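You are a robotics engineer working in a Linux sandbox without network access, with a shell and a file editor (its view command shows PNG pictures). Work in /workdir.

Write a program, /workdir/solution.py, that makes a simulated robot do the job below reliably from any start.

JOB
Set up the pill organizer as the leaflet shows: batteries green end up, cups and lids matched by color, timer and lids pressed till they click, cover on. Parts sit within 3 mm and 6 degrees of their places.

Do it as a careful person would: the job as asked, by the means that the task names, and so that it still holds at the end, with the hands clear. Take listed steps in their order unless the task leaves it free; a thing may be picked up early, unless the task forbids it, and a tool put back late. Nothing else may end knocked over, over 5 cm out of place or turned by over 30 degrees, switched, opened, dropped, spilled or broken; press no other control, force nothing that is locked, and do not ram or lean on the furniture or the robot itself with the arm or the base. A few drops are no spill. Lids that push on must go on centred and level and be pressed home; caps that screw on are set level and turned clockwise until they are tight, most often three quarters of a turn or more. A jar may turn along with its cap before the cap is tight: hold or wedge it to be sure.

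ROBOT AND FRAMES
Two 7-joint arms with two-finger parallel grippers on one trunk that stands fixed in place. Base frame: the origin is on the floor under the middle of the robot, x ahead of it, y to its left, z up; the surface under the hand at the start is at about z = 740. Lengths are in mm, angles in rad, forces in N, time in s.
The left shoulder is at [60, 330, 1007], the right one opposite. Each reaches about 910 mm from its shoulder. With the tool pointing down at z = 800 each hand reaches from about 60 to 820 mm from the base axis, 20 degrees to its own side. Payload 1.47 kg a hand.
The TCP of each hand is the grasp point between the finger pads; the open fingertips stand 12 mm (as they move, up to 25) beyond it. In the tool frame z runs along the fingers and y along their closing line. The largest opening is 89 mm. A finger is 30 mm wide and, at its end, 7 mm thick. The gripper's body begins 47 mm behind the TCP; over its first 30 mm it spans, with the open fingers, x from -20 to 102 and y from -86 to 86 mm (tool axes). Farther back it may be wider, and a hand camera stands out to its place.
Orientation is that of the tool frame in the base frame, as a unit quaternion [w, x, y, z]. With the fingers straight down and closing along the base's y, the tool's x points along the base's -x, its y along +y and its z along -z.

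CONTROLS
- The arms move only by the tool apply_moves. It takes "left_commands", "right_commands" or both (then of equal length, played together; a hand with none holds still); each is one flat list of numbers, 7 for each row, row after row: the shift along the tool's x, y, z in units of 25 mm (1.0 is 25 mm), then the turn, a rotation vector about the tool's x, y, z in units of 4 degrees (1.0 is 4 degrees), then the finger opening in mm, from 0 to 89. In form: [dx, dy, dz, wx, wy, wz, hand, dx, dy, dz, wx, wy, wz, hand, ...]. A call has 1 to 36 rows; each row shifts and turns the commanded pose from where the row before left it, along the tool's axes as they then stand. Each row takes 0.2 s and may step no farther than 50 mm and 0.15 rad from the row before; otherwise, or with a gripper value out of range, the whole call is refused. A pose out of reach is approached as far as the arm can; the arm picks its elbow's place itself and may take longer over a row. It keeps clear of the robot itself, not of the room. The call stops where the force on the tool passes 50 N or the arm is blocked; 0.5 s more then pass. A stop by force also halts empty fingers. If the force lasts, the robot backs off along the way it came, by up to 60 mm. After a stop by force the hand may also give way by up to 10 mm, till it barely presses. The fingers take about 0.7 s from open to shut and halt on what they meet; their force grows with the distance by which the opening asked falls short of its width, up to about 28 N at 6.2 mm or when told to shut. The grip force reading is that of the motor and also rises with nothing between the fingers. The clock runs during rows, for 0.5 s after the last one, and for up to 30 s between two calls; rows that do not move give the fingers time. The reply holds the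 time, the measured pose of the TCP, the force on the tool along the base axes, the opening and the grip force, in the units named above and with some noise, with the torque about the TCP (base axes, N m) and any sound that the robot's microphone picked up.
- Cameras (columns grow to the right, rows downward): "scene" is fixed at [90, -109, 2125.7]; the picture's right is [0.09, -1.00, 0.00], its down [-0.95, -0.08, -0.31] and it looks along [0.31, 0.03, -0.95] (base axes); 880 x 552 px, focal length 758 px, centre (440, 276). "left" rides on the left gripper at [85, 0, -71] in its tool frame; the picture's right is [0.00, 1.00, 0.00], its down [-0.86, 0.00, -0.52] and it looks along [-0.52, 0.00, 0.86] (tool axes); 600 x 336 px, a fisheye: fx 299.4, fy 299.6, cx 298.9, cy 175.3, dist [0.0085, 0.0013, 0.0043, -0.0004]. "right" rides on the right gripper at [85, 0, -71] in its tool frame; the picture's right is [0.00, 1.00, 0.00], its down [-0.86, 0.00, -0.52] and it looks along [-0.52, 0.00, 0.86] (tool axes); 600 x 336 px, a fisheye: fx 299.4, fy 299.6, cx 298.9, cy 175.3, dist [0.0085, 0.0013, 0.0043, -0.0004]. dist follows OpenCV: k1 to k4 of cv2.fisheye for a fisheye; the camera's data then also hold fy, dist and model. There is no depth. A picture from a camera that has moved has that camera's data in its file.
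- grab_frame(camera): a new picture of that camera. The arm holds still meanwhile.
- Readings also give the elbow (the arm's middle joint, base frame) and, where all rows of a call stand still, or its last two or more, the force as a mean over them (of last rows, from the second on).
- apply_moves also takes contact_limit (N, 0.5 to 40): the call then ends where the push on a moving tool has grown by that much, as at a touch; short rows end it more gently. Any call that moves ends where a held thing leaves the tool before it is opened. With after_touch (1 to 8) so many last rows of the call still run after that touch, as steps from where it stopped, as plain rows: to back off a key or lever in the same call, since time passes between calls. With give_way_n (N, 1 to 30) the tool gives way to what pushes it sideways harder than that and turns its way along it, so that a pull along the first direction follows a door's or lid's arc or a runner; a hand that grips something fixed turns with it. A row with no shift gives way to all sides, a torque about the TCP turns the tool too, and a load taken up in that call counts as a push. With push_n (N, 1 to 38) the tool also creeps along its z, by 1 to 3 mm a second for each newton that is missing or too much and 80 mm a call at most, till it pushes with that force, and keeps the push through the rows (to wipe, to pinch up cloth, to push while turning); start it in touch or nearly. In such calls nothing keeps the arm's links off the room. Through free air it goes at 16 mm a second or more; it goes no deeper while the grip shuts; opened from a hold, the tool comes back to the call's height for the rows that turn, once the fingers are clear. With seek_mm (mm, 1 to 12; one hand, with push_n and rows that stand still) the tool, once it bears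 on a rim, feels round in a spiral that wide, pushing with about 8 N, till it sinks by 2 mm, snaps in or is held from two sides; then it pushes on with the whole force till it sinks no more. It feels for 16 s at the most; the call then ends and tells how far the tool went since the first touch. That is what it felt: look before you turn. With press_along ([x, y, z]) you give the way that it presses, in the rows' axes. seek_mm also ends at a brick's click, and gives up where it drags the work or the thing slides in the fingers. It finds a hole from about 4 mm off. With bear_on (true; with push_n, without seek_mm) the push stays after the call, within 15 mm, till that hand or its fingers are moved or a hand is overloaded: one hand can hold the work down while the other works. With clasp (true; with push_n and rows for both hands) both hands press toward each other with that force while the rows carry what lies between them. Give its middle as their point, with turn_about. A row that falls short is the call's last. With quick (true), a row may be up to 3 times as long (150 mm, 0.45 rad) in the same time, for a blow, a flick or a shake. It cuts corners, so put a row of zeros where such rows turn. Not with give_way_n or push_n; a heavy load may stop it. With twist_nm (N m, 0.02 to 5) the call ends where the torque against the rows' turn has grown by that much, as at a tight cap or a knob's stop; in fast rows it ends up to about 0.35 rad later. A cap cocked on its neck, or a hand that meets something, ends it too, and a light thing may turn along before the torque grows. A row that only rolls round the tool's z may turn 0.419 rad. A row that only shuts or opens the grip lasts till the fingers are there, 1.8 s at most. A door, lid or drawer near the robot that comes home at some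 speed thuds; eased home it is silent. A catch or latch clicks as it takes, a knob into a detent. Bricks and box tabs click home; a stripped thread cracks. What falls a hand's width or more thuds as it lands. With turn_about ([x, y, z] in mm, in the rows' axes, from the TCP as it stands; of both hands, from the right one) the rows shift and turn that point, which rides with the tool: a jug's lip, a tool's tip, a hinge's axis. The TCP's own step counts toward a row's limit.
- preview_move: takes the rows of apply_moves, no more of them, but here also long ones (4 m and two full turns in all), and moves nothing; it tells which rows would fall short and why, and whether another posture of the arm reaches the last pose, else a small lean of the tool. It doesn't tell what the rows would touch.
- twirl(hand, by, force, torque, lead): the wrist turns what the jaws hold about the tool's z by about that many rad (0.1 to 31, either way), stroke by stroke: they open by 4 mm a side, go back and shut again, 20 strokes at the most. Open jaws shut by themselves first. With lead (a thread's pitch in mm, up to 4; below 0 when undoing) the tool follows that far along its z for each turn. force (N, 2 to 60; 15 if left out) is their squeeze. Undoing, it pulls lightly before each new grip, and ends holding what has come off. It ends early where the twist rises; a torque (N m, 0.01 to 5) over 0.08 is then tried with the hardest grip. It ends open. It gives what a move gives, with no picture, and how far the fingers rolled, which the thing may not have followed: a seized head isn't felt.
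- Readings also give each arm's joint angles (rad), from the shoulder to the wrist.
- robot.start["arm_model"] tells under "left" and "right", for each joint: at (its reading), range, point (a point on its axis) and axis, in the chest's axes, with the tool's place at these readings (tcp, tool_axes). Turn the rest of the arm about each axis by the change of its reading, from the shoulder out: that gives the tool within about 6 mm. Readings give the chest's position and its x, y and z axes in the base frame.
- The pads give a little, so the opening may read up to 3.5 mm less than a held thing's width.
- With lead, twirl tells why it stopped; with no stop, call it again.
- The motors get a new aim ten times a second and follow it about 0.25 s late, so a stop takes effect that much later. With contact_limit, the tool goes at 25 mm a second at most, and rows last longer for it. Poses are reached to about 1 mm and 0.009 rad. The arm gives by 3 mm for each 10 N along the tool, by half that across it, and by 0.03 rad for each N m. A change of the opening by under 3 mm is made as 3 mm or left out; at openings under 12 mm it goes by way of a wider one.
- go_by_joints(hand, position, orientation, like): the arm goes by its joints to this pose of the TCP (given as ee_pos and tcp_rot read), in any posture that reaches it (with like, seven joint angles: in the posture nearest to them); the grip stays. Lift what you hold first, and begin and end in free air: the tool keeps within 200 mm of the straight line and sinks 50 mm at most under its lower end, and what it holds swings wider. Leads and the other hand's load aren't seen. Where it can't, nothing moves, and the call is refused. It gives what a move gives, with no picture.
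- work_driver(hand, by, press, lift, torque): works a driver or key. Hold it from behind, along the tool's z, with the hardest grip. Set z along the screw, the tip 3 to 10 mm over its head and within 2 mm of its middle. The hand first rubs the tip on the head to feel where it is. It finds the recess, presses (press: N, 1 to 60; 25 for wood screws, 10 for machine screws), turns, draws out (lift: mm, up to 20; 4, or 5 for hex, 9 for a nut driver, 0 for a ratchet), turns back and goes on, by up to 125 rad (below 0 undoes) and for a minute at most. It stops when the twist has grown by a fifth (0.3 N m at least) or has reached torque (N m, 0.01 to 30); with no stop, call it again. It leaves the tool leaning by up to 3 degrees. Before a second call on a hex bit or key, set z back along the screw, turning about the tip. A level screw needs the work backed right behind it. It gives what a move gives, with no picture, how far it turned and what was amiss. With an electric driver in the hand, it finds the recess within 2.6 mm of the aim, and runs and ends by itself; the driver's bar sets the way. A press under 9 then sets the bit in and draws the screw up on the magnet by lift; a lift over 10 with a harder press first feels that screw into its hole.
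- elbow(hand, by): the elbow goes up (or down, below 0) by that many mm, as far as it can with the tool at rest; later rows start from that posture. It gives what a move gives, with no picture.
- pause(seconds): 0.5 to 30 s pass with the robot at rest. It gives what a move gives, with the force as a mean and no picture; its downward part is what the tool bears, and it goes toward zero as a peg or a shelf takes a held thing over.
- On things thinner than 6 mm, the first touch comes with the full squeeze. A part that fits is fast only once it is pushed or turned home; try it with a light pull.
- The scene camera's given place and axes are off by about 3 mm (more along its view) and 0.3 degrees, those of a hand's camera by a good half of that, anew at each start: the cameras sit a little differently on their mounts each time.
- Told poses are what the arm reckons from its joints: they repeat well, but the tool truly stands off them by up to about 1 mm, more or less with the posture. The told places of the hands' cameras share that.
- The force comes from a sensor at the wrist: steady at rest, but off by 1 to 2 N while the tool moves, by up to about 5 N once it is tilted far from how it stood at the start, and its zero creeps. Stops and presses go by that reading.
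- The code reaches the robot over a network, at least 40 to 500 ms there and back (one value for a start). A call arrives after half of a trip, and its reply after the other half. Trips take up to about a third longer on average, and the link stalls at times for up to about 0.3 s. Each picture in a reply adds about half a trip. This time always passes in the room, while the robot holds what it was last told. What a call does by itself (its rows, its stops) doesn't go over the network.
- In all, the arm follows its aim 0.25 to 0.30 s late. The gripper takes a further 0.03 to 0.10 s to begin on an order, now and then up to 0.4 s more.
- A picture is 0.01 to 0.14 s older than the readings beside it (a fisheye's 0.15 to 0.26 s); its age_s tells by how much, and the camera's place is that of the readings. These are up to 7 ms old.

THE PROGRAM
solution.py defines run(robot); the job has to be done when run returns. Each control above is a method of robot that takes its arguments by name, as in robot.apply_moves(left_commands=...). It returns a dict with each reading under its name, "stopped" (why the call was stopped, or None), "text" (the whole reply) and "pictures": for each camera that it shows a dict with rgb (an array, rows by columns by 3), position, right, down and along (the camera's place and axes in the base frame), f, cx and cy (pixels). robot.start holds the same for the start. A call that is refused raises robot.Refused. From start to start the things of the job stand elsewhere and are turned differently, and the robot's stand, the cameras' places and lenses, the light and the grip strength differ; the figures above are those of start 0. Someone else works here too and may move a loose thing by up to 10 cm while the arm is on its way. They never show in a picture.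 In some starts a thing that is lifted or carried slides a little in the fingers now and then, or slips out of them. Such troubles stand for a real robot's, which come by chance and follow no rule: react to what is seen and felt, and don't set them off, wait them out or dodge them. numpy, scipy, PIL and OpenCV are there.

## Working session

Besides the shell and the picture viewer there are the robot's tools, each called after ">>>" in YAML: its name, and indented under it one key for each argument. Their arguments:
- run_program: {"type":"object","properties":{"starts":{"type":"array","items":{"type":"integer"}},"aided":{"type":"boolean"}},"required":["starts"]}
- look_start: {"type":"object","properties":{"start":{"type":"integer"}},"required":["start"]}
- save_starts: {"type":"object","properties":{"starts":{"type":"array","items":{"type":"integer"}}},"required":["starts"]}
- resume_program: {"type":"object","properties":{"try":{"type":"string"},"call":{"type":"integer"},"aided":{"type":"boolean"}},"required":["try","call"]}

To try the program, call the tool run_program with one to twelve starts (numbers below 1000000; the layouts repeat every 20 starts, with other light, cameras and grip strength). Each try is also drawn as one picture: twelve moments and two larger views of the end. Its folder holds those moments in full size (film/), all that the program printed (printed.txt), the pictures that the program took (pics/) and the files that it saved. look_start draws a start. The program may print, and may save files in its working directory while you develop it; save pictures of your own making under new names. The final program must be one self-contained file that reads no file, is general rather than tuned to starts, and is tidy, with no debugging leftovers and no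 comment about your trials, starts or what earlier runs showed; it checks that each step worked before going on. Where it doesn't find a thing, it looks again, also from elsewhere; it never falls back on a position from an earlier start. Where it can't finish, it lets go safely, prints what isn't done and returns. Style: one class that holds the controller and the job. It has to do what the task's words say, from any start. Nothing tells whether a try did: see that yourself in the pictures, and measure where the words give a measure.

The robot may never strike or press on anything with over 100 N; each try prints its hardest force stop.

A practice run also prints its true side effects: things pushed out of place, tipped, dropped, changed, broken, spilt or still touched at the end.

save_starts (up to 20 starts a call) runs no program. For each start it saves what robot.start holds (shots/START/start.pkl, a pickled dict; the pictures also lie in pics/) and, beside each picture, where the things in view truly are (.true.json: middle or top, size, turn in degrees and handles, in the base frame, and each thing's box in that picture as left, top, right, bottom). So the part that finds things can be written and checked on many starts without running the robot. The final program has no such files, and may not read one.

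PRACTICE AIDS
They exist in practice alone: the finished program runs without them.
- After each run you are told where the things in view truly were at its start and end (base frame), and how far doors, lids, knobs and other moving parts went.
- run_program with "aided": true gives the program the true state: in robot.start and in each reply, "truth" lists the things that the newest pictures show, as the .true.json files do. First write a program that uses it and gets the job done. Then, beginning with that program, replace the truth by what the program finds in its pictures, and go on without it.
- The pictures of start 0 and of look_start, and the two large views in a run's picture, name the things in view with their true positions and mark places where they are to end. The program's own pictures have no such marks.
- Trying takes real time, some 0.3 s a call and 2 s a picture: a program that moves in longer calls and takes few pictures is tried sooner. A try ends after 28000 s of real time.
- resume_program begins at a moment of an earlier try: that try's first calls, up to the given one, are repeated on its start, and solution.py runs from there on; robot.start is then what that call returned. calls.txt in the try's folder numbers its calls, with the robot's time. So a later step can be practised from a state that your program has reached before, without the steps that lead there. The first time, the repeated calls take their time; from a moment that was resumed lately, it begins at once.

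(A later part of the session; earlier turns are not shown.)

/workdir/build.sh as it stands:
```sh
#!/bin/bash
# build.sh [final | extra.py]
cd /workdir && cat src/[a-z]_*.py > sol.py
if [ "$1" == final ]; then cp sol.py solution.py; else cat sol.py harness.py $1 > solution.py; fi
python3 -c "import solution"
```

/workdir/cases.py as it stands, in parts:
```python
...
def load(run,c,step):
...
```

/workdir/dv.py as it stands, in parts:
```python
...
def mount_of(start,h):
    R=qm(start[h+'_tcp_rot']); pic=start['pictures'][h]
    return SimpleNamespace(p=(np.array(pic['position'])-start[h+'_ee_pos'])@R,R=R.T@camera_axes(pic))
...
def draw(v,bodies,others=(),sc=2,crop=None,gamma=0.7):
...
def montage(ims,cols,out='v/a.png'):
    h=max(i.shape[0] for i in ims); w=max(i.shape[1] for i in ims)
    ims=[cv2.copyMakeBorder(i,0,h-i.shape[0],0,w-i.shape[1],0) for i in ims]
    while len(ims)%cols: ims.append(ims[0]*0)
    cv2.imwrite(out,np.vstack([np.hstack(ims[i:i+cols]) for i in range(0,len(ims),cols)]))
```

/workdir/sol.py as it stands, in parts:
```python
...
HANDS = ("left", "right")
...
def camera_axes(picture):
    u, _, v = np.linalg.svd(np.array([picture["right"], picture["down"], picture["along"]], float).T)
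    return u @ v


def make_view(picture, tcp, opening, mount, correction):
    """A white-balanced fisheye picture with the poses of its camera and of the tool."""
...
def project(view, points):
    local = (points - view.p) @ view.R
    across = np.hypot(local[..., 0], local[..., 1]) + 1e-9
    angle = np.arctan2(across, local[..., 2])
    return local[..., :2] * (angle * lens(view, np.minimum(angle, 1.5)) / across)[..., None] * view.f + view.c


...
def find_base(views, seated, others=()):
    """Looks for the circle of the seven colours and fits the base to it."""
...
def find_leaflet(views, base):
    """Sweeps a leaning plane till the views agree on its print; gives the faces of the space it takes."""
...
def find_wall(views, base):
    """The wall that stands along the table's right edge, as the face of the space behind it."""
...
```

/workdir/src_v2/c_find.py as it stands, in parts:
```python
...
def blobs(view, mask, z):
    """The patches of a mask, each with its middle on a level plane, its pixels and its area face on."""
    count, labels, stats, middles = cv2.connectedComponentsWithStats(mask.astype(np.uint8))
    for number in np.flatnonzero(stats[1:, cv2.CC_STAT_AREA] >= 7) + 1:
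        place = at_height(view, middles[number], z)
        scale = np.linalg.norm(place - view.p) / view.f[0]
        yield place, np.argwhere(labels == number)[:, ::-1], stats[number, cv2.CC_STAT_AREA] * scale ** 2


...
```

View /workdir/v/a.png

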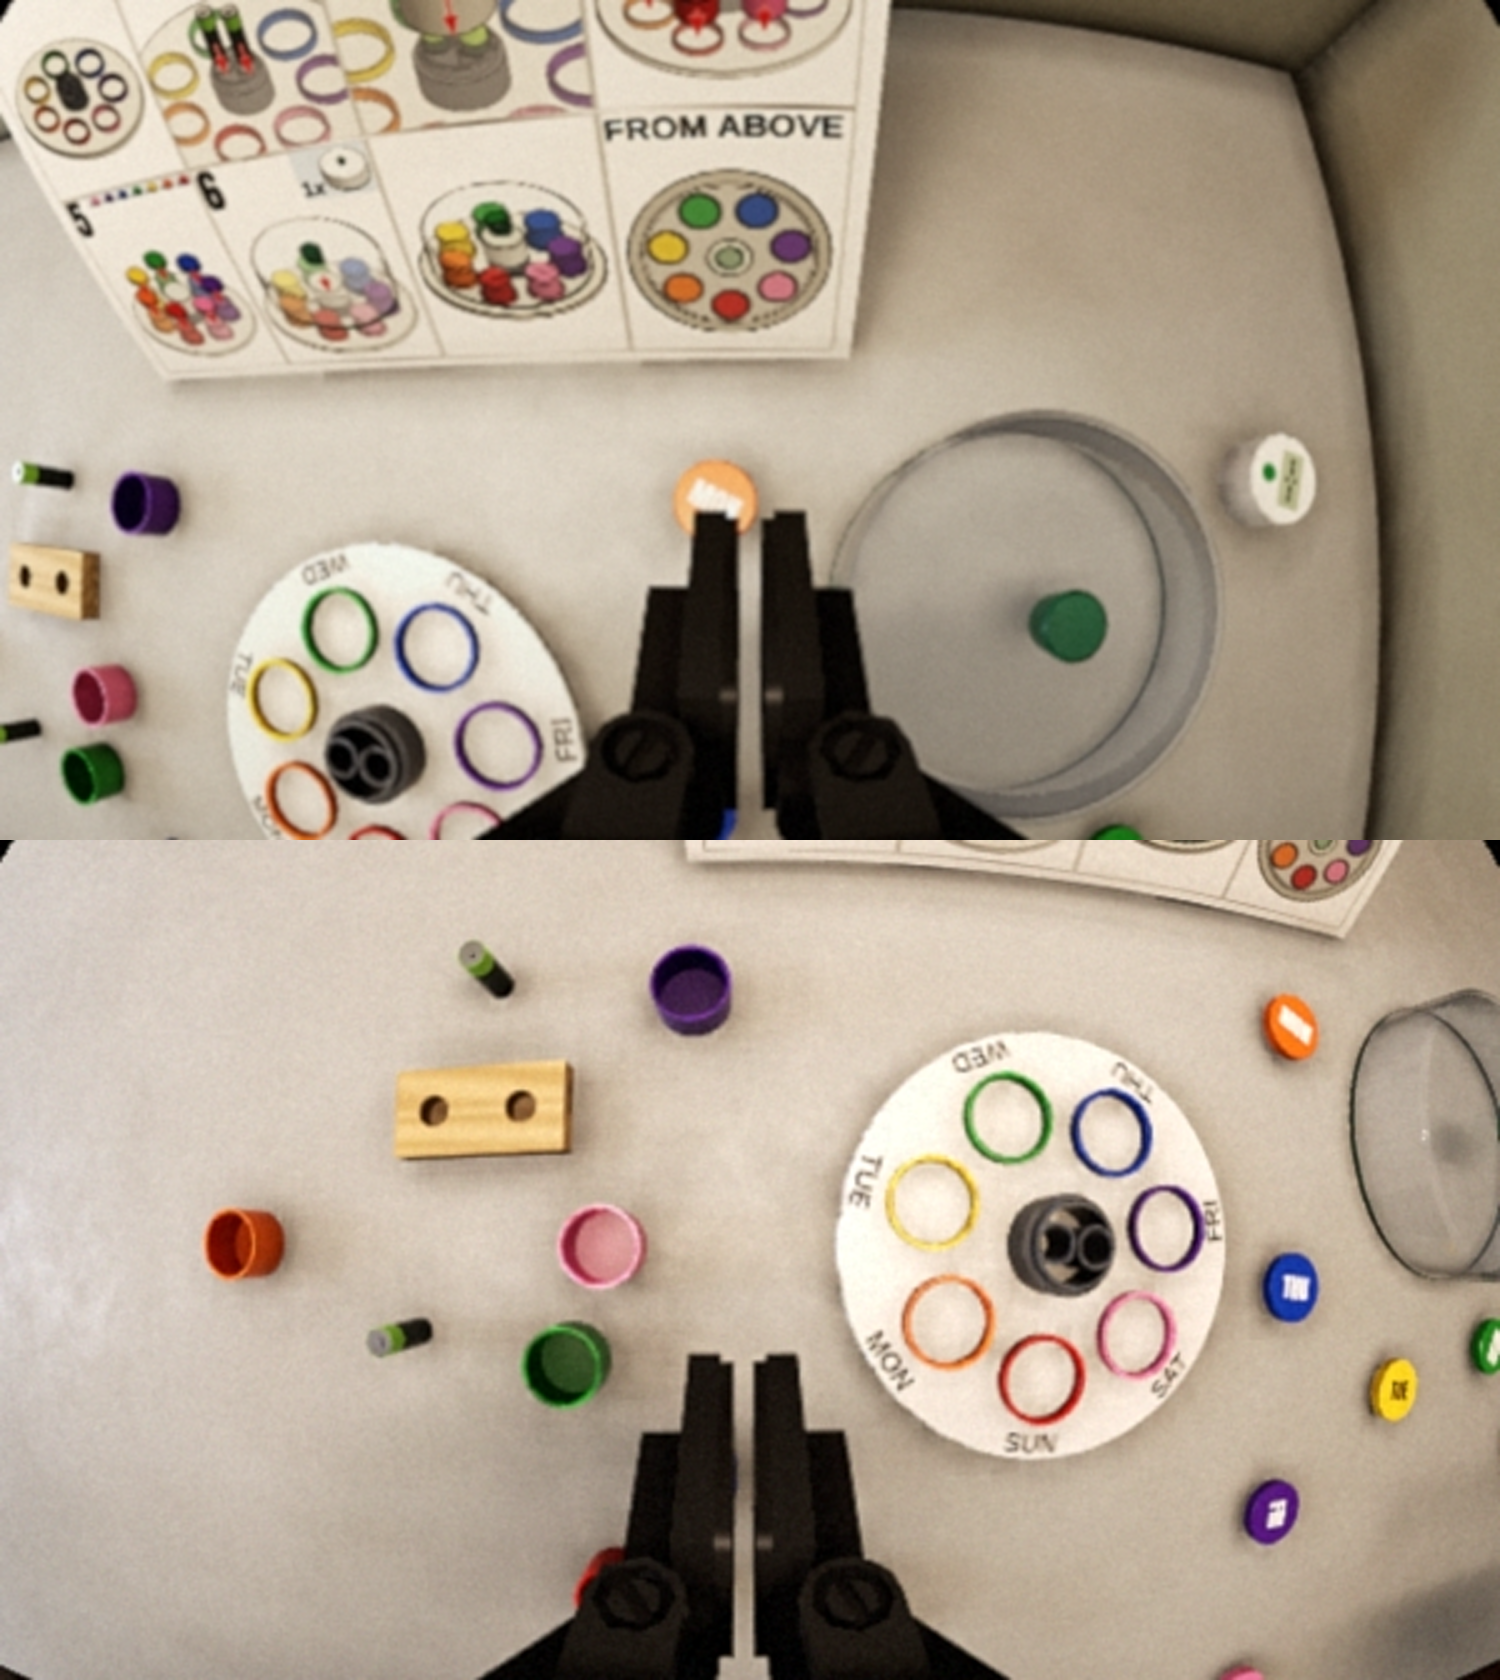

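View /workdir/start0/pics/000_scene.png

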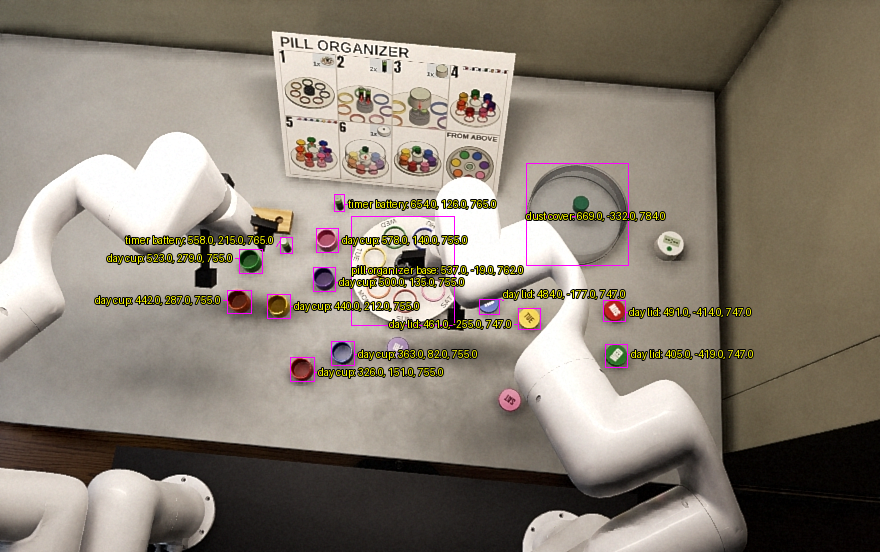

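```bash
cd /workdir; sed -i 's/    count, labels, stats, middles = cv2.connectedComponentsWithStats/    _, labels, stats, middles = cv2.connectedComponentsWithStats/' src/c_find.py; awk 'length>125 {print FILENAME": "FNR}' src/*.py; ./build.sh final; md5sum solution.py; tail -5 solution.py
```

```text
src/c_stray.py: 93
src/d_plan.py: 65
src/e_job.py: 572
1e9a134eacfb784185841106841ada90  solution.py
        print(f"Not done: {', '.join(undone)}" if undone else "The organizer is set up.")


def run(robot):
    OrganizerJob(robot).run()
```

>>> run_program:
  starts: [32,33,34,35,36,37,38,39,40,41,42,43]

```text
start 32: the program ran to its end; ended at 804 s after 374 calls; force stops 0; side effects: none; picture: runs/023_start32/film.png
truly, at the start (base frame, mm): pill organizer base middle [498.0, -62.0, 762.0], turned -96.0 degrees; day cup middle [296.0, 109.0, 755.0], turned 149.0 degrees; day cup middle [499.0, 273.0, 755.0], turned 166.0 degrees; day cup middle [462.0, 125.0, 755.0], turned -84.0 degrees; day cup middle [504.0, 202.0, 755.0], turned -107.0 degrees; day cup middle [435.0, 205.0, 755.0], turned 9.0 degrees; day cup middle [537.0, 112.0, 755.0], turned -91.0 degrees; day cup middle [609.0, 100.0, 755.0], turned 62.0 degrees; timer battery middle [679.0, 96.0, 765.0], turned 107.0 degrees; timer battery middle [389.0, 271.0, 765.0], turned -124.0 degrees; dust cover middle [592.0, -388.0, 784.0], turned -86.0 degrees; day lid middle [471.0, -607.0, 747.0], turned 105.0 degrees; day lid middle [657.0, -233.0, 747.0], turned -114.0 degrees; day lid middle [430.0, -350.0, 747.0], turned -17.0 degrees; day lid middle [430.0, -488.0, 747.0], turned 33.0 degrees; day lid middle [499.0, -224.0, 747.0], turned 166.0 degrees
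truly, at the end (base frame, mm): pill organizer base middle [498.0, -62.0, 762.0], turned -96.0 degrees; day cup middle [433.0, -54.0, 769.0], turned 148.0 degrees; day cup middle [463.0, -5.0, 769.0], turned 122.0 degrees; day cup middle [520.0, 1.0, 769.0], turned -97.0 degrees; day cup middle [561.0, -39.0, 769.0], turned -108.0 degrees; day cup middle [554.0, -97.0, 769.0], turned -25.0 degrees; day cup middle [506.0, -127.0, 769.0], turned -122.0 degrees; day cup middle [452.0, -108.0, 769.0], turned 18.0 degrees; dust cover middle [499.0, -61.0, 798.0], turned -49.0 degrees; day lid middle [433.0, -54.0, 785.0], turned 76.0 degrees; day lid middle [463.0, -5.0, 785.0], turned -25.0 degrees; day lid middle [520.0, 1.0, 785.0], turned 33.0 degrees; day lid middle [561.0, -39.0, 785.0], turned 47.0 degrees; day lid middle [554.0, -97.0, 785.0], turned 148.0 degrees; day lid middle [506.0, -127.0, 785.0], turned -61.0 degrees; day lid middle [452.0, -108.0, 785.0], turned -149.0 degrees
orange cup: it is not where it was
The organizer is set up.

start 33: the program ran to its end; ended at 723 s after 386 calls; force stops 0; side effects: none; picture: runs/023_start33/film.png
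truly, at the start (base frame, mm): pill organizer base middle [547.0, -65.0, 762.0], turned -90.0 degrees; day cup middle [321.0, 176.0, 755.0], turned 15.0 degrees; day cup middle [511.0, 256.0, 755.0], turned -97.0 degrees; day cup middle [408.0, 188.0, 755.0], turned 8.0 degrees; day cup middle [527.0, 186.0, 755.0], turned -80.0 degrees; day cup middle [444.0, 119.0, 755.0], turned -119.0 degrees; day cup middle [548.0, 121.0, 755.0], turned -97.0 degrees; day cup middle [715.0, 14.0, 755.0], turned -2.0 degrees; timer battery middle [464.0, 250.0, 765.0], turned 57.0 degrees; timer battery middle [603.0, 116.0, 765.0], turned -160.0 degrees; dust cover middle [618.0, -396.0, 784.0], turned -85.0 degrees; day lid middle [305.0, -446.0, 747.0], turned -148.0 degrees; day lid middle [630.0, -246.0, 747.0], turned -66.0 degrees; day lid middle [368.0, -245.0, 747.0], turned -106.0 degrees; day lid middle [360.0, -352.0, 747.0], turned -10.0 degrees; day lid middle [524.0, -256.0, 747.0], turned 178.0 degrees
truly, at the end (base frame, mm): pill organizer base middle [546.0, -65.0, 762.0], turned -90.0 degrees; day cup middle [480.0, -65.0, 769.0], turned 2.0 degrees; day cup middle [505.0, -14.0, 769.0], turned -166.0 degrees; day cup middle [561.0, -1.0, 769.0], turned -34.0 degrees; day cup middle [606.0, -36.0, 769.0], turned -77.0 degrees; day cup middle [607.0, -93.0, 769.0], turned -139.0 degrees; day cup middle [562.0, -129.0, 769.0], turned -127.0 degrees; day cup middle [506.0, -117.0, 769.0], turned -71.0 degrees; dust cover middle [546.0, -65.0, 798.0], turned -49.0 degrees; day lid middle [480.0, -65.0, 785.0], turned -90.0 degrees; day lid middle [505.0, -14.0, 785.0], turned -19.0 degrees; day lid middle [561.0, -1.0, 785.0], turned -68.0 degrees; day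 lid middle [606.0, -36.0, 785.0], turned -7.0 degrees; day lid middle [607.0, -93.0, 785.0], turned -177.0 degrees; day lid middle [562.0, -129.0, 785.0], turned -45.0 degrees; day lid middle [506.0, -117.0, 785.0], turned -68.0 degrees
purple lid: it slipped out of the fingers
The organizer is set up.

start 34: the program ran to its end; ended at 641 s after 338 calls; force stops 0; side effects: none; picture: runs/023_start34/film.png
truly, at the start (base frame, mm): pill organizer base middle [558.0, -3.0, 762.0], turned -96.0 degrees; day cup middle [353.0, 309.0, 755.0], turned 155.0 degrees; day cup middle [492.0, 323.0, 755.0], turned -78.0 degrees; day cup middle [335.0, 212.0, 755.0], turned 21.0 degrees; day cup middle [458.0, 257.0, 755.0], turned -33.0 degrees; day cup middle [275.0, 43.0, 755.0], turned 157.0 degrees; day cup middle [529.0, 164.0, 755.0], turned -87.0 degrees; day cup middle [596.0, 164.0, 755.0], turned -66.0 degrees; timer battery middle [553.0, 222.0, 765.0], turned -30.0 degrees; timer battery middle [670.0, 149.0, 765.0], turned 124.0 degrees; dust cover middle [606.0, -320.0, 784.0], turned -90.0 degrees; day lid middle [382.0, -493.0, 747.0], turned -109.0 degrees; day lid middle [652.0, -177.0, 747.0], turned -79.0 degrees; day lid middle [336.0, -139.0, 747.0], turned -67.0 degrees; day lid middle [292.0, -372.0, 747.0], turned 30.0 degrees; day lid middle [559.0, -167.0, 747.0], turned -88.0 degrees
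truly, at the end (base frame, mm): pill organizer base middle [559.0, -3.0, 762.0], turned -96.0 degrees; day cup middle [493.0, 5.0, 769.0], turned 121.0 degrees; day cup middle [524.0, 54.0, 769.0], turned -158.0 degrees; day cup middle [580.0, 60.0, 769.0], turned -7.0 degrees; day cup middle [621.0, 19.0, 769.0], turned -43.0 degrees; day cup middle [615.0, -37.0, 769.0], turned 156.0 degrees; day cup middle [566.0, -68.0, 769.0], turned -116.0 degrees; day cup middle [512.0, -49.0, 769.0], turned 11.0 degrees; dust cover middle [559.0, -2.0, 798.0], turned -58.0 degrees; day lid middle [493.0, 5.0, 785.0], turned -63.0 degrees; day lid middle [524.0, 54.0, 785.0], turned -24.0 degrees; day lid middle [580.0, 60.0, 785.0], turned -55.0 degrees; day lid middle [621.0, 19.0, 785.0], turned 32.0 degrees; day lid middle [615.0, -37.0, 785.0], turned -139.0 degrees; day lid middle [566.0, -68.0, 785.0], turned -30.0 degrees; day lid middle [512.0, -49.0, 785.0], turned -179.0 degrees
The organizer is set up.

start 35: the program ran to its end; ended at 1467 s after 450 calls; force stops 0; side effects: none; picture: runs/023_start35/film.png
truly, at the start (base frame, mm): pill organizer base middle [647.0, -115.0, 762.0], turned -90.0 degrees; day cup middle [458.0, 25.0, 755.0], turned -54.0 degrees; day cup middle [523.0, 242.0, 755.0], turned 13.0 degrees; day cup middle [488.0, 125.0, 755.0], turned -6.0 degrees; day cup middle [585.0, 128.0, 755.0], turned 114.0 degrees; day cup middle [456.0, -50.0, 755.0], turned -92.0 degrees; day cup middle [608.0, 57.0, 755.0], turned -79.0 degrees; day cup middle [709.0, 68.0, 755.0], turned 72.0 degrees; timer battery middle [509.0, 45.0, 765.0], turned -120.0 degrees; timer battery middle [772.0, 70.0, 765.0], turned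 97.0 degrees; dust cover middle [734.0, -459.0, 784.0], turned -84.0 degrees; day lid middle [458.0, -497.0, 747.0], turned -24.0 degrees; day lid middle [739.0, -293.0, 747.0], turned -154.0 degrees; day lid middle [513.0, -314.0, 747.0], turned -58.0 degrees; day lid middle [550.0, -464.0, 747.0], turned 124.0 degrees; day lid middle [668.0, -291.0, 747.0], turned -85.0 degrees
truly, at the end (base frame, mm): pill organizer base middle [647.0, -115.0, 762.0], turned -90.0 degrees; day cup middle [458.0, 25.0, 755.0], turned -54.0 degrees; day cup middle [523.0, 242.0, 755.0], turned 13.0 degrees; day cup middle [488.0, 125.0, 755.0], turned -6.0 degrees; day cup middle [585.0, 128.0, 755.0], turned 114.0 degrees; day cup middle [456.0, -50.0, 755.0], turned -92.0 degrees; day cup middle [608.0, 57.0, 755.0], turned -79.0 degrees; day cup middle [709.0, 68.0, 755.0], turned 72.0 degrees; timer battery middle [647.0, -125.0, 779.0], turned -141.0 degrees; timer battery middle [772.0, 70.0, 765.0], turned 97.0 degrees; dust cover middle [734.0, -459.0, 784.0], turned -84.0 degrees; day lid middle [458.0, -497.0, 747.0], turned -24.0 degrees; day lid middle [739.0, -293.0, 747.0], turned -154.0 degrees; day lid middle [513.0, -314.0, 747.0], turned -58.0 degrees; day lid middle [550.0, -464.0, 747.0], turned 124.0 degrees; day lid middle [668.0, -291.0, 747.0], turned -85.0 degrees
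battery: it is not to be seen
battery: the left hand has no clear way
battery: no hand can get at it
battery: it is not to be seen
battery: the left hand has no clear way
battery: no hand can get at it
battery: the left hand has no clear way
battery: no hand can get at it
battery: it is not to be seen
battery: the left hand has no clear way
battery: no hand can get at it
battery: no hand can get at it
Not done: battery, timer, red cup, orange cup, yellow cup, green cup, blue cup, purple cup, pink cup, red lid, orange lid, yellow lid, green lid, blue lid, purple lid, pink lid, cover

start 36: the program ran to its end; ended at 1515 s after 558 calls; force stops 0; side effects: none; picture: runs/023_start36/film.png
truly, at the start (base frame, mm): pill organizer base middle [647.0, -165.0, 762.0], turned -90.0 degrees; day cup middle [381.0, 129.0, 755.0], turned -46.0 degrees; day cup middle [618.0, 155.0, 755.0], turned 120.0 degrees; day cup middle [486.0, 50.0, 755.0], turned -178.0 degrees; day cup middle [549.0, 44.0, 755.0], turned -105.0 degrees; day cup middle [445.0, -120.0, 755.0], turned -88.0 degrees; day cup middle [627.0, 13.0, 755.0], turned -115.0 degrees; day cup middle [813.0, -54.0, 755.0], turned -70.0 degrees; timer battery middle [694.0, 192.0, 765.0], turned 99.0 degrees; timer battery middle [443.0, 96.0, 765.0], turned 50.0 degrees; dust cover middle [889.0, -508.0, 784.0], turned 116.0 degrees; day lid middle [538.0, -660.0, 747.0], turned 167.0 degrees; day lid middle [706.0, -321.0, 747.0], turned 163.0 degrees; day lid middle [469.0, -291.0, 747.0], turned -126.0 degrees; day lid middle [498.0, -538.0, 747.0], turned 148.0 degrees; day lid middle [632.0, -350.0, 747.0], turned 172.0 degrees
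truly, at the end (base frame, mm): pill organizer base middle [647.0, -165.0, 762.0], turned -90.0 degrees; day cup middle [381.0, 129.0, 755.0], turned -46.0 degrees; day cup middle [618.0, 155.0, 755.0], turned 120.0 degrees; day cup middle [486.0, 50.0, 755.0], turned -178.0 degrees; day cup middle [549.0, 44.0, 755.0], turned -105.0 degrees; day cup middle [445.0, -120.0, 755.0], turned -88.0 degrees; day cup middle [627.0, 13.0, 755.0], turned -115.0 degrees; day cup middle [813.0, -54.0, 755.0], turned -70.0 degrees; timer battery middle [694.0, 192.0, 765.0], turned 99.0 degrees; timer battery middle [647.0, -175.0, 779.0], turned 16.0 degrees; dust cover middle [889.0, -508.0, 784.0], turned 116.0 degrees; day lid middle [538.0, -660.0, 747.0], turned 167.0 degrees; day lid middle [706.0, -321.0, 747.0], turned 163.0 degrees; day lid middle [469.0, -291.0, 747.0], turned -126.0 degrees; day lid middle [498.0, -538.0, 747.0], turned 148.0 degrees; day lid middle [632.0, -350.0, 747.0], turned 172.0 degrees
battery: it is not to be seen
battery: it is not to be seen
battery: it is not to be seen
battery: it is not to be seen
battery: it is not to be seen
battery: it is not to be seen
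battery: it is not to be seen
battery: it is not to be seen
battery: it is not to be seen
battery: the left hand has no clear way
battery: it is not to be seen
battery: it is not to be seen
Not done: battery, timer, red cup, orange cup, yellow cup, green cup, blue cup, purple cup, pink cup, red lid, orange lid, yellow lid, green lid, blue lid, purple lid, pink lid, cover

start 37: the program ran to its end; ended at 715 s after 337 calls; force stops 0; side effects: none; picture: runs/023_start37/film.png
truly, at the start (base frame, mm): pill organizer base middle [547.0, -115.0, 762.0], turned -90.0 degrees; day cup middle [323.0, 151.0, 755.0], turned -136.0 degrees; day cup middle [503.0, 208.0, 755.0], turned 175.0 degrees; day cup middle [292.0, 35.0, 755.0], turned 141.0 degrees; day cup middle [460.0, 107.0, 755.0], turned -122.0 degrees; day cup middle [402.0, 40.0, 755.0], turned -84.0 degrees; day cup middle [524.0, 72.0, 755.0], turned -93.0 degrees; day cup middle [599.0, 67.0, 755.0], turned -89.0 degrees; timer battery middle [751.0, 193.0, 765.0], turned 173.0 degrees; timer battery middle [660.0, 28.0, 765.0], turned 176.0 degrees; dust cover middle [612.0, -430.0, 784.0], turned -89.0 degrees; day lid middle [349.0, -512.0, 747.0], turned -96.0 degrees; day lid middle [628.0, -285.0, 747.0], turned -96.0 degrees; day lid middle [322.0, -224.0, 747.0], turned 84.0 degrees; day lid middle [335.0, -396.0, 747.0], turned 27.0 degrees; day lid middle [549.0, -295.0, 747.0], turned -96.0 degrees
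truly, at the end (base frame, mm): pill organizer base middle [548.0, -115.0, 762.0], turned -90.0 degrees; day cup middle [482.0, -114.0, 769.0], turned -138.0 degrees; day cup middle [506.0, -63.0, 769.0], turned 118.0 degrees; day cup middle [563.0, -50.0, 769.0], turned 126.0 degrees; day cup middle [607.0, -86.0, 769.0], turned -100.0 degrees; day cup middle [607.0, -143.0, 769.0], turned -123.0 degrees; day cup middle [563.0, -179.0, 769.0], turned -110.0 degrees; day cup middle [507.0, -167.0, 769.0], turned -115.0 degrees; dust cover middle [548.0, -114.0, 798.0], turned -55.0 degrees; day lid middle [482.0, -114.0, 785.0], turned -37.0 degrees; day lid middle [506.0, -63.0, 785.0], turned -42.0 degrees; day lid middle [563.0, -50.0, 785.0], turned 112.0 degrees; day lid middle [607.0, -86.0, 785.0], turned 44.0 degrees; day lid middle [607.0, -143.0, 785.0], turned -61.0 degrees; day lid middle [563.0, -179.0, 785.0], turned -8.0 degrees; day lid middle [507.0, -167.0, 785.0], turned 88.0 degrees
The organizer is set up.

start 38: the program ran to its end; ended at 706 s after 339 calls; force stops 0; side effects: none; picture: runs/023_start38/film.png
truly, at the start (base frame, mm): pill organizer base middle [638.0, -16.0, 762.0], turned -92.0 degrees; day cup middle [352.0, 239.0, 755.0], turned 144.0 degrees; day cup middle [515.0, 316.0, 755.0], turned 175.0 degrees; day cup middle [460.0, 228.0, 755.0], turned -93.0 degrees; day cup middle [567.0, 233.0, 755.0], turned -91.0 degrees; day cup middle [423.0, 16.0, 755.0], turned -85.0 degrees; day cup middle [504.0, 143.0, 755.0], turned 80.0 degrees; day cup middle [650.0, 170.0, 755.0], turned -111.0 degrees; timer battery middle [707.0, 118.0, 765.0], turned 170.0 degrees; timer battery middle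 [468.0, 74.0, 765.0], turned 116.0 degrees; dust cover middle [739.0, -356.0, 784.0], turned -83.0 degrees; day lid middle [427.0, -517.0, 747.0], turned 158.0 degrees; day lid middle [641.0, -195.0, 747.0], turned -84.0 degrees; day lid middle [520.0, -256.0, 747.0], turned -64.0 degrees; day lid middle [339.0, -340.0, 747.0], turned -99.0 degrees; day lid middle [578.0, -177.0, 747.0], turned -107.0 degrees
truly, at the end (base frame, mm): pill organizer base middle [637.0, -17.0, 762.0], turned -92.0 degrees; day cup middle [570.0, -15.0, 769.0], turned 127.0 degrees; day cup middle [598.0, 36.0, 769.0], turned 148.0 degrees; day cup middle [654.0, 47.0, 769.0], turned -154.0 degrees; day cup middle [697.0, 10.0, 769.0], turned -87.0 degrees; day cup middle [696.0, -47.0, 769.0], turned -124.0 degrees; day cup middle [650.0, -82.0, 769.0], turned 94.0 degrees; day cup middle [594.0, -67.0, 769.0], turned -143.0 degrees; dust cover middle [637.0, -17.0, 798.0], turned -52.0 degrees; day lid middle [570.0, -15.0, 785.0], turned -154.0 degrees; day lid middle [598.0, 36.0, 785.0], turned -4.0 degrees; day lid middle [654.0, 47.0, 785.0], turned -30.0 degrees; day lid middle [697.0, 10.0, 785.0], turned -99.0 degrees; day lid middle [696.0, -47.0, 785.0], turned -130.0 degrees; day lid middle [650.0, -82.0, 785.0], turned -171.0 degrees; day lid middle [594.0, -67.0, 785.0], turned 142.0 degrees
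The organizer is set up.

start 39: the program ran to its end; ended at 936 s after 433 calls; force stops 0; side effects: none; picture: runs/023_start39/film.png
truly, at the start (base frame, mm): pill organizer base middle [547.0, -15.0, 762.0], turned -90.0 degrees; day cup middle [366.0, 287.0, 755.0], turned -35.0 degrees; day cup middle [438.0, 302.0, 755.0], turned 48.0 degrees; day cup middle [300.0, 138.0, 755.0], turned 42.0 degrees; day cup middle [373.0, 155.0, 755.0], turned -116.0 degrees; day cup middle [461.0, 153.0, 755.0], turned -87.0 degrees; day cup middle [544.0, 196.0, 755.0], turned -85.0 degrees; day cup middle [621.0, 173.0, 755.0], turned -180.0 degrees; timer battery middle [646.0, 355.0, 765.0], turned 6.0 degrees; timer battery middle [690.0, 165.0, 765.0], turned 146.0 degrees; dust cover middle [668.0, -346.0, 784.0], turned -87.0 degrees; day lid middle [398.0, -516.0, 747.0], turned 180.0 degrees; day lid middle [655.0, -196.0, 747.0], turned 85.0 degrees; day lid middle [338.0, -166.0, 747.0], turned -133.0 degrees; day lid middle [425.0, -297.0, 747.0], turned -85.0 degrees; day lid middle [398.0, -83.0, 747.0], turned -84.0 degrees
truly, at the end (base frame, mm): pill organizer base middle [548.0, -15.0, 762.0], turned -90.0 degrees; day cup middle [482.0, -15.0, 769.0], turned -64.0 degrees; day cup middle [562.0, 50.0, 769.0], turned 17.0 degrees; day cup middle [607.0, 14.0, 769.0], turned -97.0 degrees; day cup middle [607.0, -44.0, 769.0], turned -107.0 degrees; day cup middle [563.0, -79.0, 769.0], turned -120.0 degrees; day cup middle [507.0, -66.0, 769.0], turned 124.0 degrees; dust cover middle [548.0, -14.0, 798.0], turned -53.0 degrees; day lid middle [482.0, -15.0, 785.0], turned -123.0 degrees; day lid middle [507.0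, 37.0, 785.0], turned 133.0 degrees; day lid middle [562.0, 50.0, 785.0], turned -120.0 degrees; day lid middle [607.0, 14.0, 785.0], turned -87.0 degrees; day lid middle [607.0, -44.0, 785.0], turned -88.0 degrees; day lid middle [563.0, -79.0, 785.0], turned -30.0 degrees; day lid middle [507.0, -66.0, 785.0], turned -92.0 degrees; reminder timer middle [548.0, -15.0, 793.0], turned -37.0 degrees
battery: it slipped out of the fingers
battery: the battery had to be put on a free spot first
The organizer is set up.

start 40: the program ran to its end; ended at 764 s after 340 calls; force stops 0; side effects: none; picture: runs/023_start40/film.png
truly, at the start (base frame, mm): pill organizer base middle [537.0, -19.0, 762.0], turned -88.0 degrees; day cup middle [326.0, 151.0, 755.0], turned -83.0 degrees; day cup middle [442.0, 287.0, 755.0], turned -129.0 degrees; day cup middle [440.0, 213.0, 755.0], turned 120.0 degrees; day cup middle [523.0, 279.0, 755.0], turned -108.0 degrees; day cup middle [363.0, 82.0, 755.0], turned -96.0 degrees; day cup middle [500.0, 135.0, 755.0], turned -110.0 degrees; day cup middle [578.0, 140.0, 755.0], turned -95.0 degrees; timer battery middle [558.0, 215.0, 765.0], turned 41.0 degrees; timer battery middle [654.0, 126.0, 765.0], turned 29.0 degrees; dust cover middle [669.0, -331.0, 784.0], turned -100.0 degrees; day lid middle [491.0, -413.0, 747.0], turned 38.0 degrees; day lid middle [599.0, -170.0, 747.0], turned -83.0 degrees; day lid middle [461.0, -255.0, 747.0], turned -134.0 degrees; day lid middle [405.0, -418.0, 747.0], turned -38.0 degrees; day lid middle [484.0, -177.0, 747.0], turned -59.0 degrees
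truly, at the end (base frame, mm): pill organizer base middle [537.0, -19.0, 762.0], turned -88.0 degrees; day cup middle [471.0, -21.0, 769.0], turned -90.0 degrees; day cup middle [494.0, 31.0, 769.0], turned 163.0 degrees; day cup middle [550.0, 46.0, 769.0], turned 103.0 degrees; day cup middle [596.0, 12.0, 769.0], turned -112.0 degrees; day cup middle [598.0, -46.0, 769.0], turned -102.0 degrees; day cup middle [554.0, -84.0, 769.0], turned -124.0 degrees; day cup middle [498.0, -72.0, 769.0], turned -168.0 degrees; dust cover middle [537.0, -19.0, 798.0], turned -68.0 degrees; day lid middle [471.0, -21.0, 785.0], turned 82.0 degrees; day lid middle [494.0, 31.0, 785.0], turned -1.0 degrees; day lid middle [550.0, 46.0, 785.0], turned -97.0 degrees; day lid middle [596.0, 12.0, 785.0], turned -21.0 degrees; day lid middle [598.0, -46.0, 785.0], turned -54.0 degrees; day lid middle [554.0, -84.0, 785.0], turned 20.0 degrees; day lid middle [498.0, -72.0, 785.0], turned 66.0 degrees
The organizer is set up.

start 41: the program ran to its end; ended at 726 s after 360 calls; force stops 0; side effects: none; picture: runs/023_start41/film.png
truly, at the start (base frame, mm): pill organizer base middle [556.0, -49.0, 762.0], turned -93.0 degrees; day cup middle [312.0, 192.0, 755.0], turned 80.0 degrees; day cup middle [419.0, 312.0, 755.0], turned -32.0 degrees; day cup middle [476.0, 136.0, 755.0], turned -86.0 degrees; day cup middle [527.0, 240.0, 755.0], turned -86.0 degrees; day cup middle [312.0, 10.0, 755.0], turned -171.0 degrees; day cup middle [540.0, 150.0, 755.0], turned 57.0 degrees; day cup middle [620.0, 125.0, 755.0], turned -83.0 degrees; timer battery middle [679.0, 97.0, 765.0], turned -159.0 degrees; timer battery middle [431.0, 231.0, 765.0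], turned -59.0 degrees; dust cover middle [715.0, -371.0, 784.0], turned -96.0 degrees; day lid middle [394.0, -527.0, 747.0], turned -177.0 degrees; day lid middle [679.0, -206.0, 747.0], turned -64.0 degrees; day lid middle [543.0, -317.0, 747.0], turned -94.0 degrees; day lid middle [452.0, -420.0, 747.0], turned -96.0 degrees; day lid middle [544.0, -206.0, 747.0], turned 15.0 degrees
truly, at the end (base frame, mm): pill organizer base middle [556.0, -49.0, 762.0], turned -93.0 degrees; day cup middle [491.0, -45.0, 769.0], turned 67.0 degrees; day cup middle [519.0, 5.0, 769.0], turned -65.0 degrees; day cup middle [575.0, 15.0, 769.0], turned -102.0 degrees; day cup middle [617.0, -23.0, 769.0], turned -87.0 degrees; day cup middle [614.0, -81.0, 769.0], turned -165.0 degrees; day cup middle [568.0, -114.0, 769.0], turned 25.0 degrees; day cup middle [513.0, -98.0, 769.0], turned -27.0 degrees; dust cover middle [557.0, -49.0, 798.0], turned -63.0 degrees; day lid middle [491.0, -45.0, 785.0], turned -123.0 degrees; day lid middle [519.0, 5.0, 785.0], turned 20.0 degrees; day lid middle [575.0, 15.0, 785.0], turned -52.0 degrees; day lid middle [617.0, -23.0, 785.0], turned -83.0 degrees; day lid middle [614.0, -81.0, 785.0], turned -5.0 degrees; day lid middle [568.0, -114.0, 785.0], turned -62.0 degrees; day lid middle [513.0, -98.0, 785.0], turned -109.0 degrees
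timer: it is not where it was
The organizer is set up.

start 42: the program ran to its end; ended at 787 s after 385 calls; force stops 0; side effects: none; picture: runs/023_start42/film.png
truly, at the start (base frame, mm): pill organizer base middle [569.0, -80.0, 762.0], turned -92.0 degrees; day cup middle [384.0, 261.0, 755.0], turned -31.0 degrees; day cup middle [521.0, 276.0, 755.0], turned 79.0 degrees; day cup middle [401.0, 74.0, 755.0], turned -137.0 degrees; day cup middle [495.0, 155.0, 755.0], turned -97.0 degrees; day cup middle [478.0, 74.0, 755.0], turned -80.0 degrees; day cup middle [596.0, 77.0, 755.0], turned -84.0 degrees; day cup middle [750.0, 21.0, 755.0], turned -83.0 degrees; timer battery middle [413.0, 147.0, 765.0], turned 115.0 degrees; timer battery middle [715.0, -98.0, 765.0], turned -160.0 degrees; dust cover middle [645.0, -381.0, 784.0], turned -97.0 degrees; day lid middle [500.0, -531.0, 747.0], turned 26.0 degrees; day lid middle [737.0, -174.0, 747.0], turned -93.0 degrees; day lid middle [474.0, -238.0, 747.0], turned 83.0 degrees; day lid middle [403.0, -445.0, 747.0], turned -23.0 degrees; day lid middle [654.0, -236.0, 747.0], turned -92.0 degrees
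truly, at the end (base frame, mm): pill organizer base middle [569.0, -80.0, 762.0], turned -93.0 degrees; day cup middle [503.0, -77.0, 769.0], turned -62.0 degrees; day cup middle [531.0, -27.0, 769.0], turned 48.0 degrees; day cup middle [587.0, -16.0, 769.0], turned -157.0 degrees; day cup middle [630.0, -54.0, 769.0], turned -91.0 degrees; day cup middle [627.0, -111.0, 769.0], turned -113.0 degrees; day cup middle [581.0, -145.0, 769.0], turned -101.0 degrees; day cup middle [526.0, -130.0, 769.0], turned -158.0 degrees; dust cover middle [570.0, -80.0, 798.0], turned -66.0 degrees; day lid middle [503.0, -77.0, 785.0], turned 71.0 degrees; day lid middle [531.0, -27.0, 785.0], turned -33.0 degrees; day lid middle [587.0, -16.0, 785.0], turned 122.0 degrees; day lid middle [630.0, -54.0, 785.0], turned -10.0 degrees; day lid middle [627.0, -111.0, 785.0], turned -140.0 degrees; day lid middle [581.0, -145.0, 785.0], turned 159.0 degrees; day lid middle [526.0, -130.0, 785.0], turned -17.0 degrees
pink cup: it is not where it was
The organizer is set up.

start 43: the program ran to its end; ended at 693 s after 333 calls; force stops 0; side effects: none; picture: runs/023_start43/film.png
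truly, at the start (base frame, mm): pill organizer base middle [543.0, -122.0, 762.0], turned -95.0 degrees; day cup middle [369.0, 95.0, 755.0], turned 135.0 degrees; day cup middle [546.0, 303.0, 755.0], turned 17.0 degrees; day cup middle [363.0, -26.0, 755.0], turned -96.0 degrees; day cup middle [487.0, 114.0, 755.0], turned -2.0 degrees; day cup middle [433.0, 52.0, 755.0], turned -87.0 degrees; day cup middle [665.0, 55.0, 755.0], turned -114.0 degrees; day cup middle [542.0, 96.0, 755.0], turned 92.0 degrees; timer battery middle [679.0, 156.0, 765.0], turned -72.0 degrees; timer battery middle [499.0, 198.0, 765.0], turned 159.0 degrees; dust cover middle [618.0, -440.0, 784.0], turned -92.0 degrees; day lid middle [408.0, -572.0, 747.0], turned 19.0 degrees; day lid middle [675.0, -293.0, 747.0], turned -117.0 degrees; day lid middle [455.0, -388.0, 747.0], turned -93.0 degrees; day lid middle [478.0, -505.0, 747.0], turned 157.0 degrees; day lid middle [521.0, -284.0, 747.0], turned -94.0 degrees
truly, at the end (base frame, mm): pill organizer base middle [541.0, -122.0, 762.0], turned -94.0 degrees; day cup middle [476.0, -117.0, 769.0], turned 125.0 degrees; day cup middle [505.0, -67.0, 769.0], turned -52.0 degrees; day cup middle [561.0, -58.0, 769.0], turned -125.0 degrees; day cup middle [603.0, -98.0, 769.0], turned 6.0 degrees; day cup middle [599.0, -154.0, 769.0], turned -134.0 degrees; day cup middle [552.0, -187.0, 769.0], turned -136.0 degrees; day cup middle [497.0, -170.0, 769.0], turned 9.0 degrees; dust cover middle [542.0, -121.0, 798.0], turned -57.0 degrees; day lid middle [476.0, -117.0, 785.0], turned 83.0 degrees; day lid middle [505.0, -67.0, 785.0], turned -39.0 degrees; day lid middle [561.0, -58.0, 785.0], turned -36.0 degrees;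 day lid middle [603.0, -98.0, 785.0], turned 172.0 degrees; day lid middle [599.0, -154.0, 785.0], turned -102.0 degrees; day lid middle [552.0, -187.0, 785.0], turned -119.0 degrees; day lid middle [497.0, -170.0, 785.0], turned -156.0 degrees
The organizer is set up.
```

```bash
cd /workdir; cp solution.py sol_v3.py; ls runs/023_start35/pics | head -12; cat runs/023_start35/pics/$(ls runs/023_start35/pics | grep json | sed -n 5p); echo; head -24 runs/023_start35/calls.txt | cut -c1-200
```

```text
000_left.json
000_left.png
000_right.json
000_right.png
000_scene.json
000_scene.png
008_right.json
008_right.png
010_right.json
010_right.png
013_right.json
013_right.png
{"position": [539.8, -199.0, 1103.6], "right": [0.0011, -1.0, 0.0052], "down": [-0.9991, -0.0008, 0.0406], "along": [-0.0406, -0.0053, -0.9991], "f": 299.4, "cx": 298.9, "cy": 175.3, "fy": 299.6, "dist": [0.0085, 0.0013, 0.0043, -0.0004], "model": "fisheye", "age_s": 0.192}
1 2.1 s apply_moves
2 6.7 s go_by_joints
3 8.7 s apply_moves
4 12.6 s go_by_joints
5 14.5 s apply_moves
6 14.9 s grab_frame
7 17.5 s apply_moves
8 17.9 s grab_frame
9 20.9 s apply_moves
10 21.2 s grab_frame
11 23.7 s apply_moves
12 24.0 s grab_frame
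13 27.7 s apply_moves
14 29.5 s apply_moves
15 29.9 s grab_frame
16 32.9 s apply_moves
17 33.2 s grab_frame
18 36.6 s apply_moves
19 36.9 s grab_frame
20 39.6 s apply_moves
21 39.9 s grab_frame
22 44.3 s apply_moves
23 45.5 s elbow
24 53.8 s apply_moves
```

```bash
cd /workdir; cat > fp.py <<'E'
# views from the pictures of a run without harness
from dv import *
from PIL import Image
import re
S0=pickle.load(open('shots/0/start.pkl','rb')); MOUNT={h:mount_of(S0,h) for h in HANDS}
def files(run): return [f for f in sorted(glob.glob(f'runs/{run}/pics/*.png')) if not f.split('/')[-1].startswith('000')]
def view(f,w=3.0):
    d=json.load(open(f[:-4]+'.json')); d['rgb']=np.array(Image.open(f).convert('RGB')); h=re.search('left|right',f.split('/')[-1])[0]; m=MOUNT[h]
    tcp=np.array(d['position'])-camera_axes(d)@m.R.T@m.p
    v=make_view(d,tcp,w,m,np.zeros(6)); v.rgb=d['rgb']; v.hand=h; return v
def mark(im,v,pts,col,sc):
    for u in project(v,np.array(pts,float)): cv2.circle(im,(int(u[0]*sc),int(u[1]*sc)),2,col,-1)
E
cat > t34.py <<'E'
from fp import *
ims=[]
for run in ('023_start35','023_start36'):
    vs=[view(f) for f in files(run)[:8]]; base=find_base(vs,[]); L=find_leaflet(vs,base)
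    print(run,base.p,'foot',L[0][1],'back',L[3][0],'wall',find_wall(vs,base)[0][1])
    for k in (3,7):
        im=draw(vs[k],[],sc=1.6,gamma=1); mark(im,vs[k],L[0][1]+np.linspace(-210,210,30)[:,None]*L[1][0],(0,0,255),1.6); ims.append(im)
montage(ims,2)
for f in sorted(glob.glob('snaps/w_*.pkl')):
    w=pickle.load(open(f,'rb')); L=w['barriers'][0]; print(f[8:-4],w['base'].p[:2].round(),'foot-base',(L[0][1]-w['base'].p)[:2].round(),'yaw %.1f'%np.degrees(np.arctan2(L[3][0][1],L[3][0][0])))
E
python3 t34.py
```

```text
023_start35 [ 647.92 -115.33  754.  ] foot [756.76 -96.52 740.  ] back [0.97 0.26 0.  ] wall [   0.   -710.33    0.  ]
023_start36 [ 645.93 -164.14  754.  ] foot [721.12 -19.76 740.  ] back [0.97 0.26 0.  ] wall [   0.   -751.14    0.  ]
020_start20 [537. -19.] foot-base [170.  40.] yaw 0.0
020_start21 [556. -49.] foot-base [180.  34.] yaw 4.5
020_start22 [569. -80.] foot-base [218.  75.] yaw 0.0
020_start23 [ 543. -122.] foot-base [202. -35.] yaw 0.0
020_start24 [597. -64.] foot-base [199. -40.] yaw 1.5
020_start25 [ 588. -158.] foot-base [156. -32.] yaw -4.5
020_start26 [ 569. -123.] foot-base [184. -46.] yaw 6.0
020_start27 [554.  -6.] foot-base [193.  65.] yaw 4.5
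020_start28 [647.  36.] foot-base [206.  15.] yaw -1.5
020_start29 [ 547. -165.] foot-base [160.  25.] yaw 9.0
020_start30 [ 597. -165.] foot-base [203.  35.] yaw -1.5
020_start31 [588.  31.] foot-base [155.  74.] yaw -6.0
021_start11 [588.  30.] foot-base [153.  78.] yaw -4.5
021_start13 [547. -65.] foot-base [214.  -6.] yaw -1.5
021_start14 [559.  -3.] foot-base [177. -61.] yaw 3.0
021_start15 [ 647. -115.] foot-base [206.   5.] yaw -1.5
021_start16 [ 648. -164.] foot-base [226.  75.] yaw 0.0
021_start17 [ 546. -116.] foot-base [201.  34.] yaw -4.5
021_start18 [637. -17.] foot-base [190.  20.] yaw 0.0
021_start19 [547. -15.] foot-base [182.  71.] yaw -3.0
021_start3 [ 544. -122.] foot-base [202. -35.] yaw 0.0
021_start4 [597. -65.] foot-base [199. -40.] yaw 1.5
021_start8 [647.  35.] foot-base [206.  15.] yaw -1.5
021_start9 [ 547. -165.] foot-base [160.  25.] yaw 9.0
```

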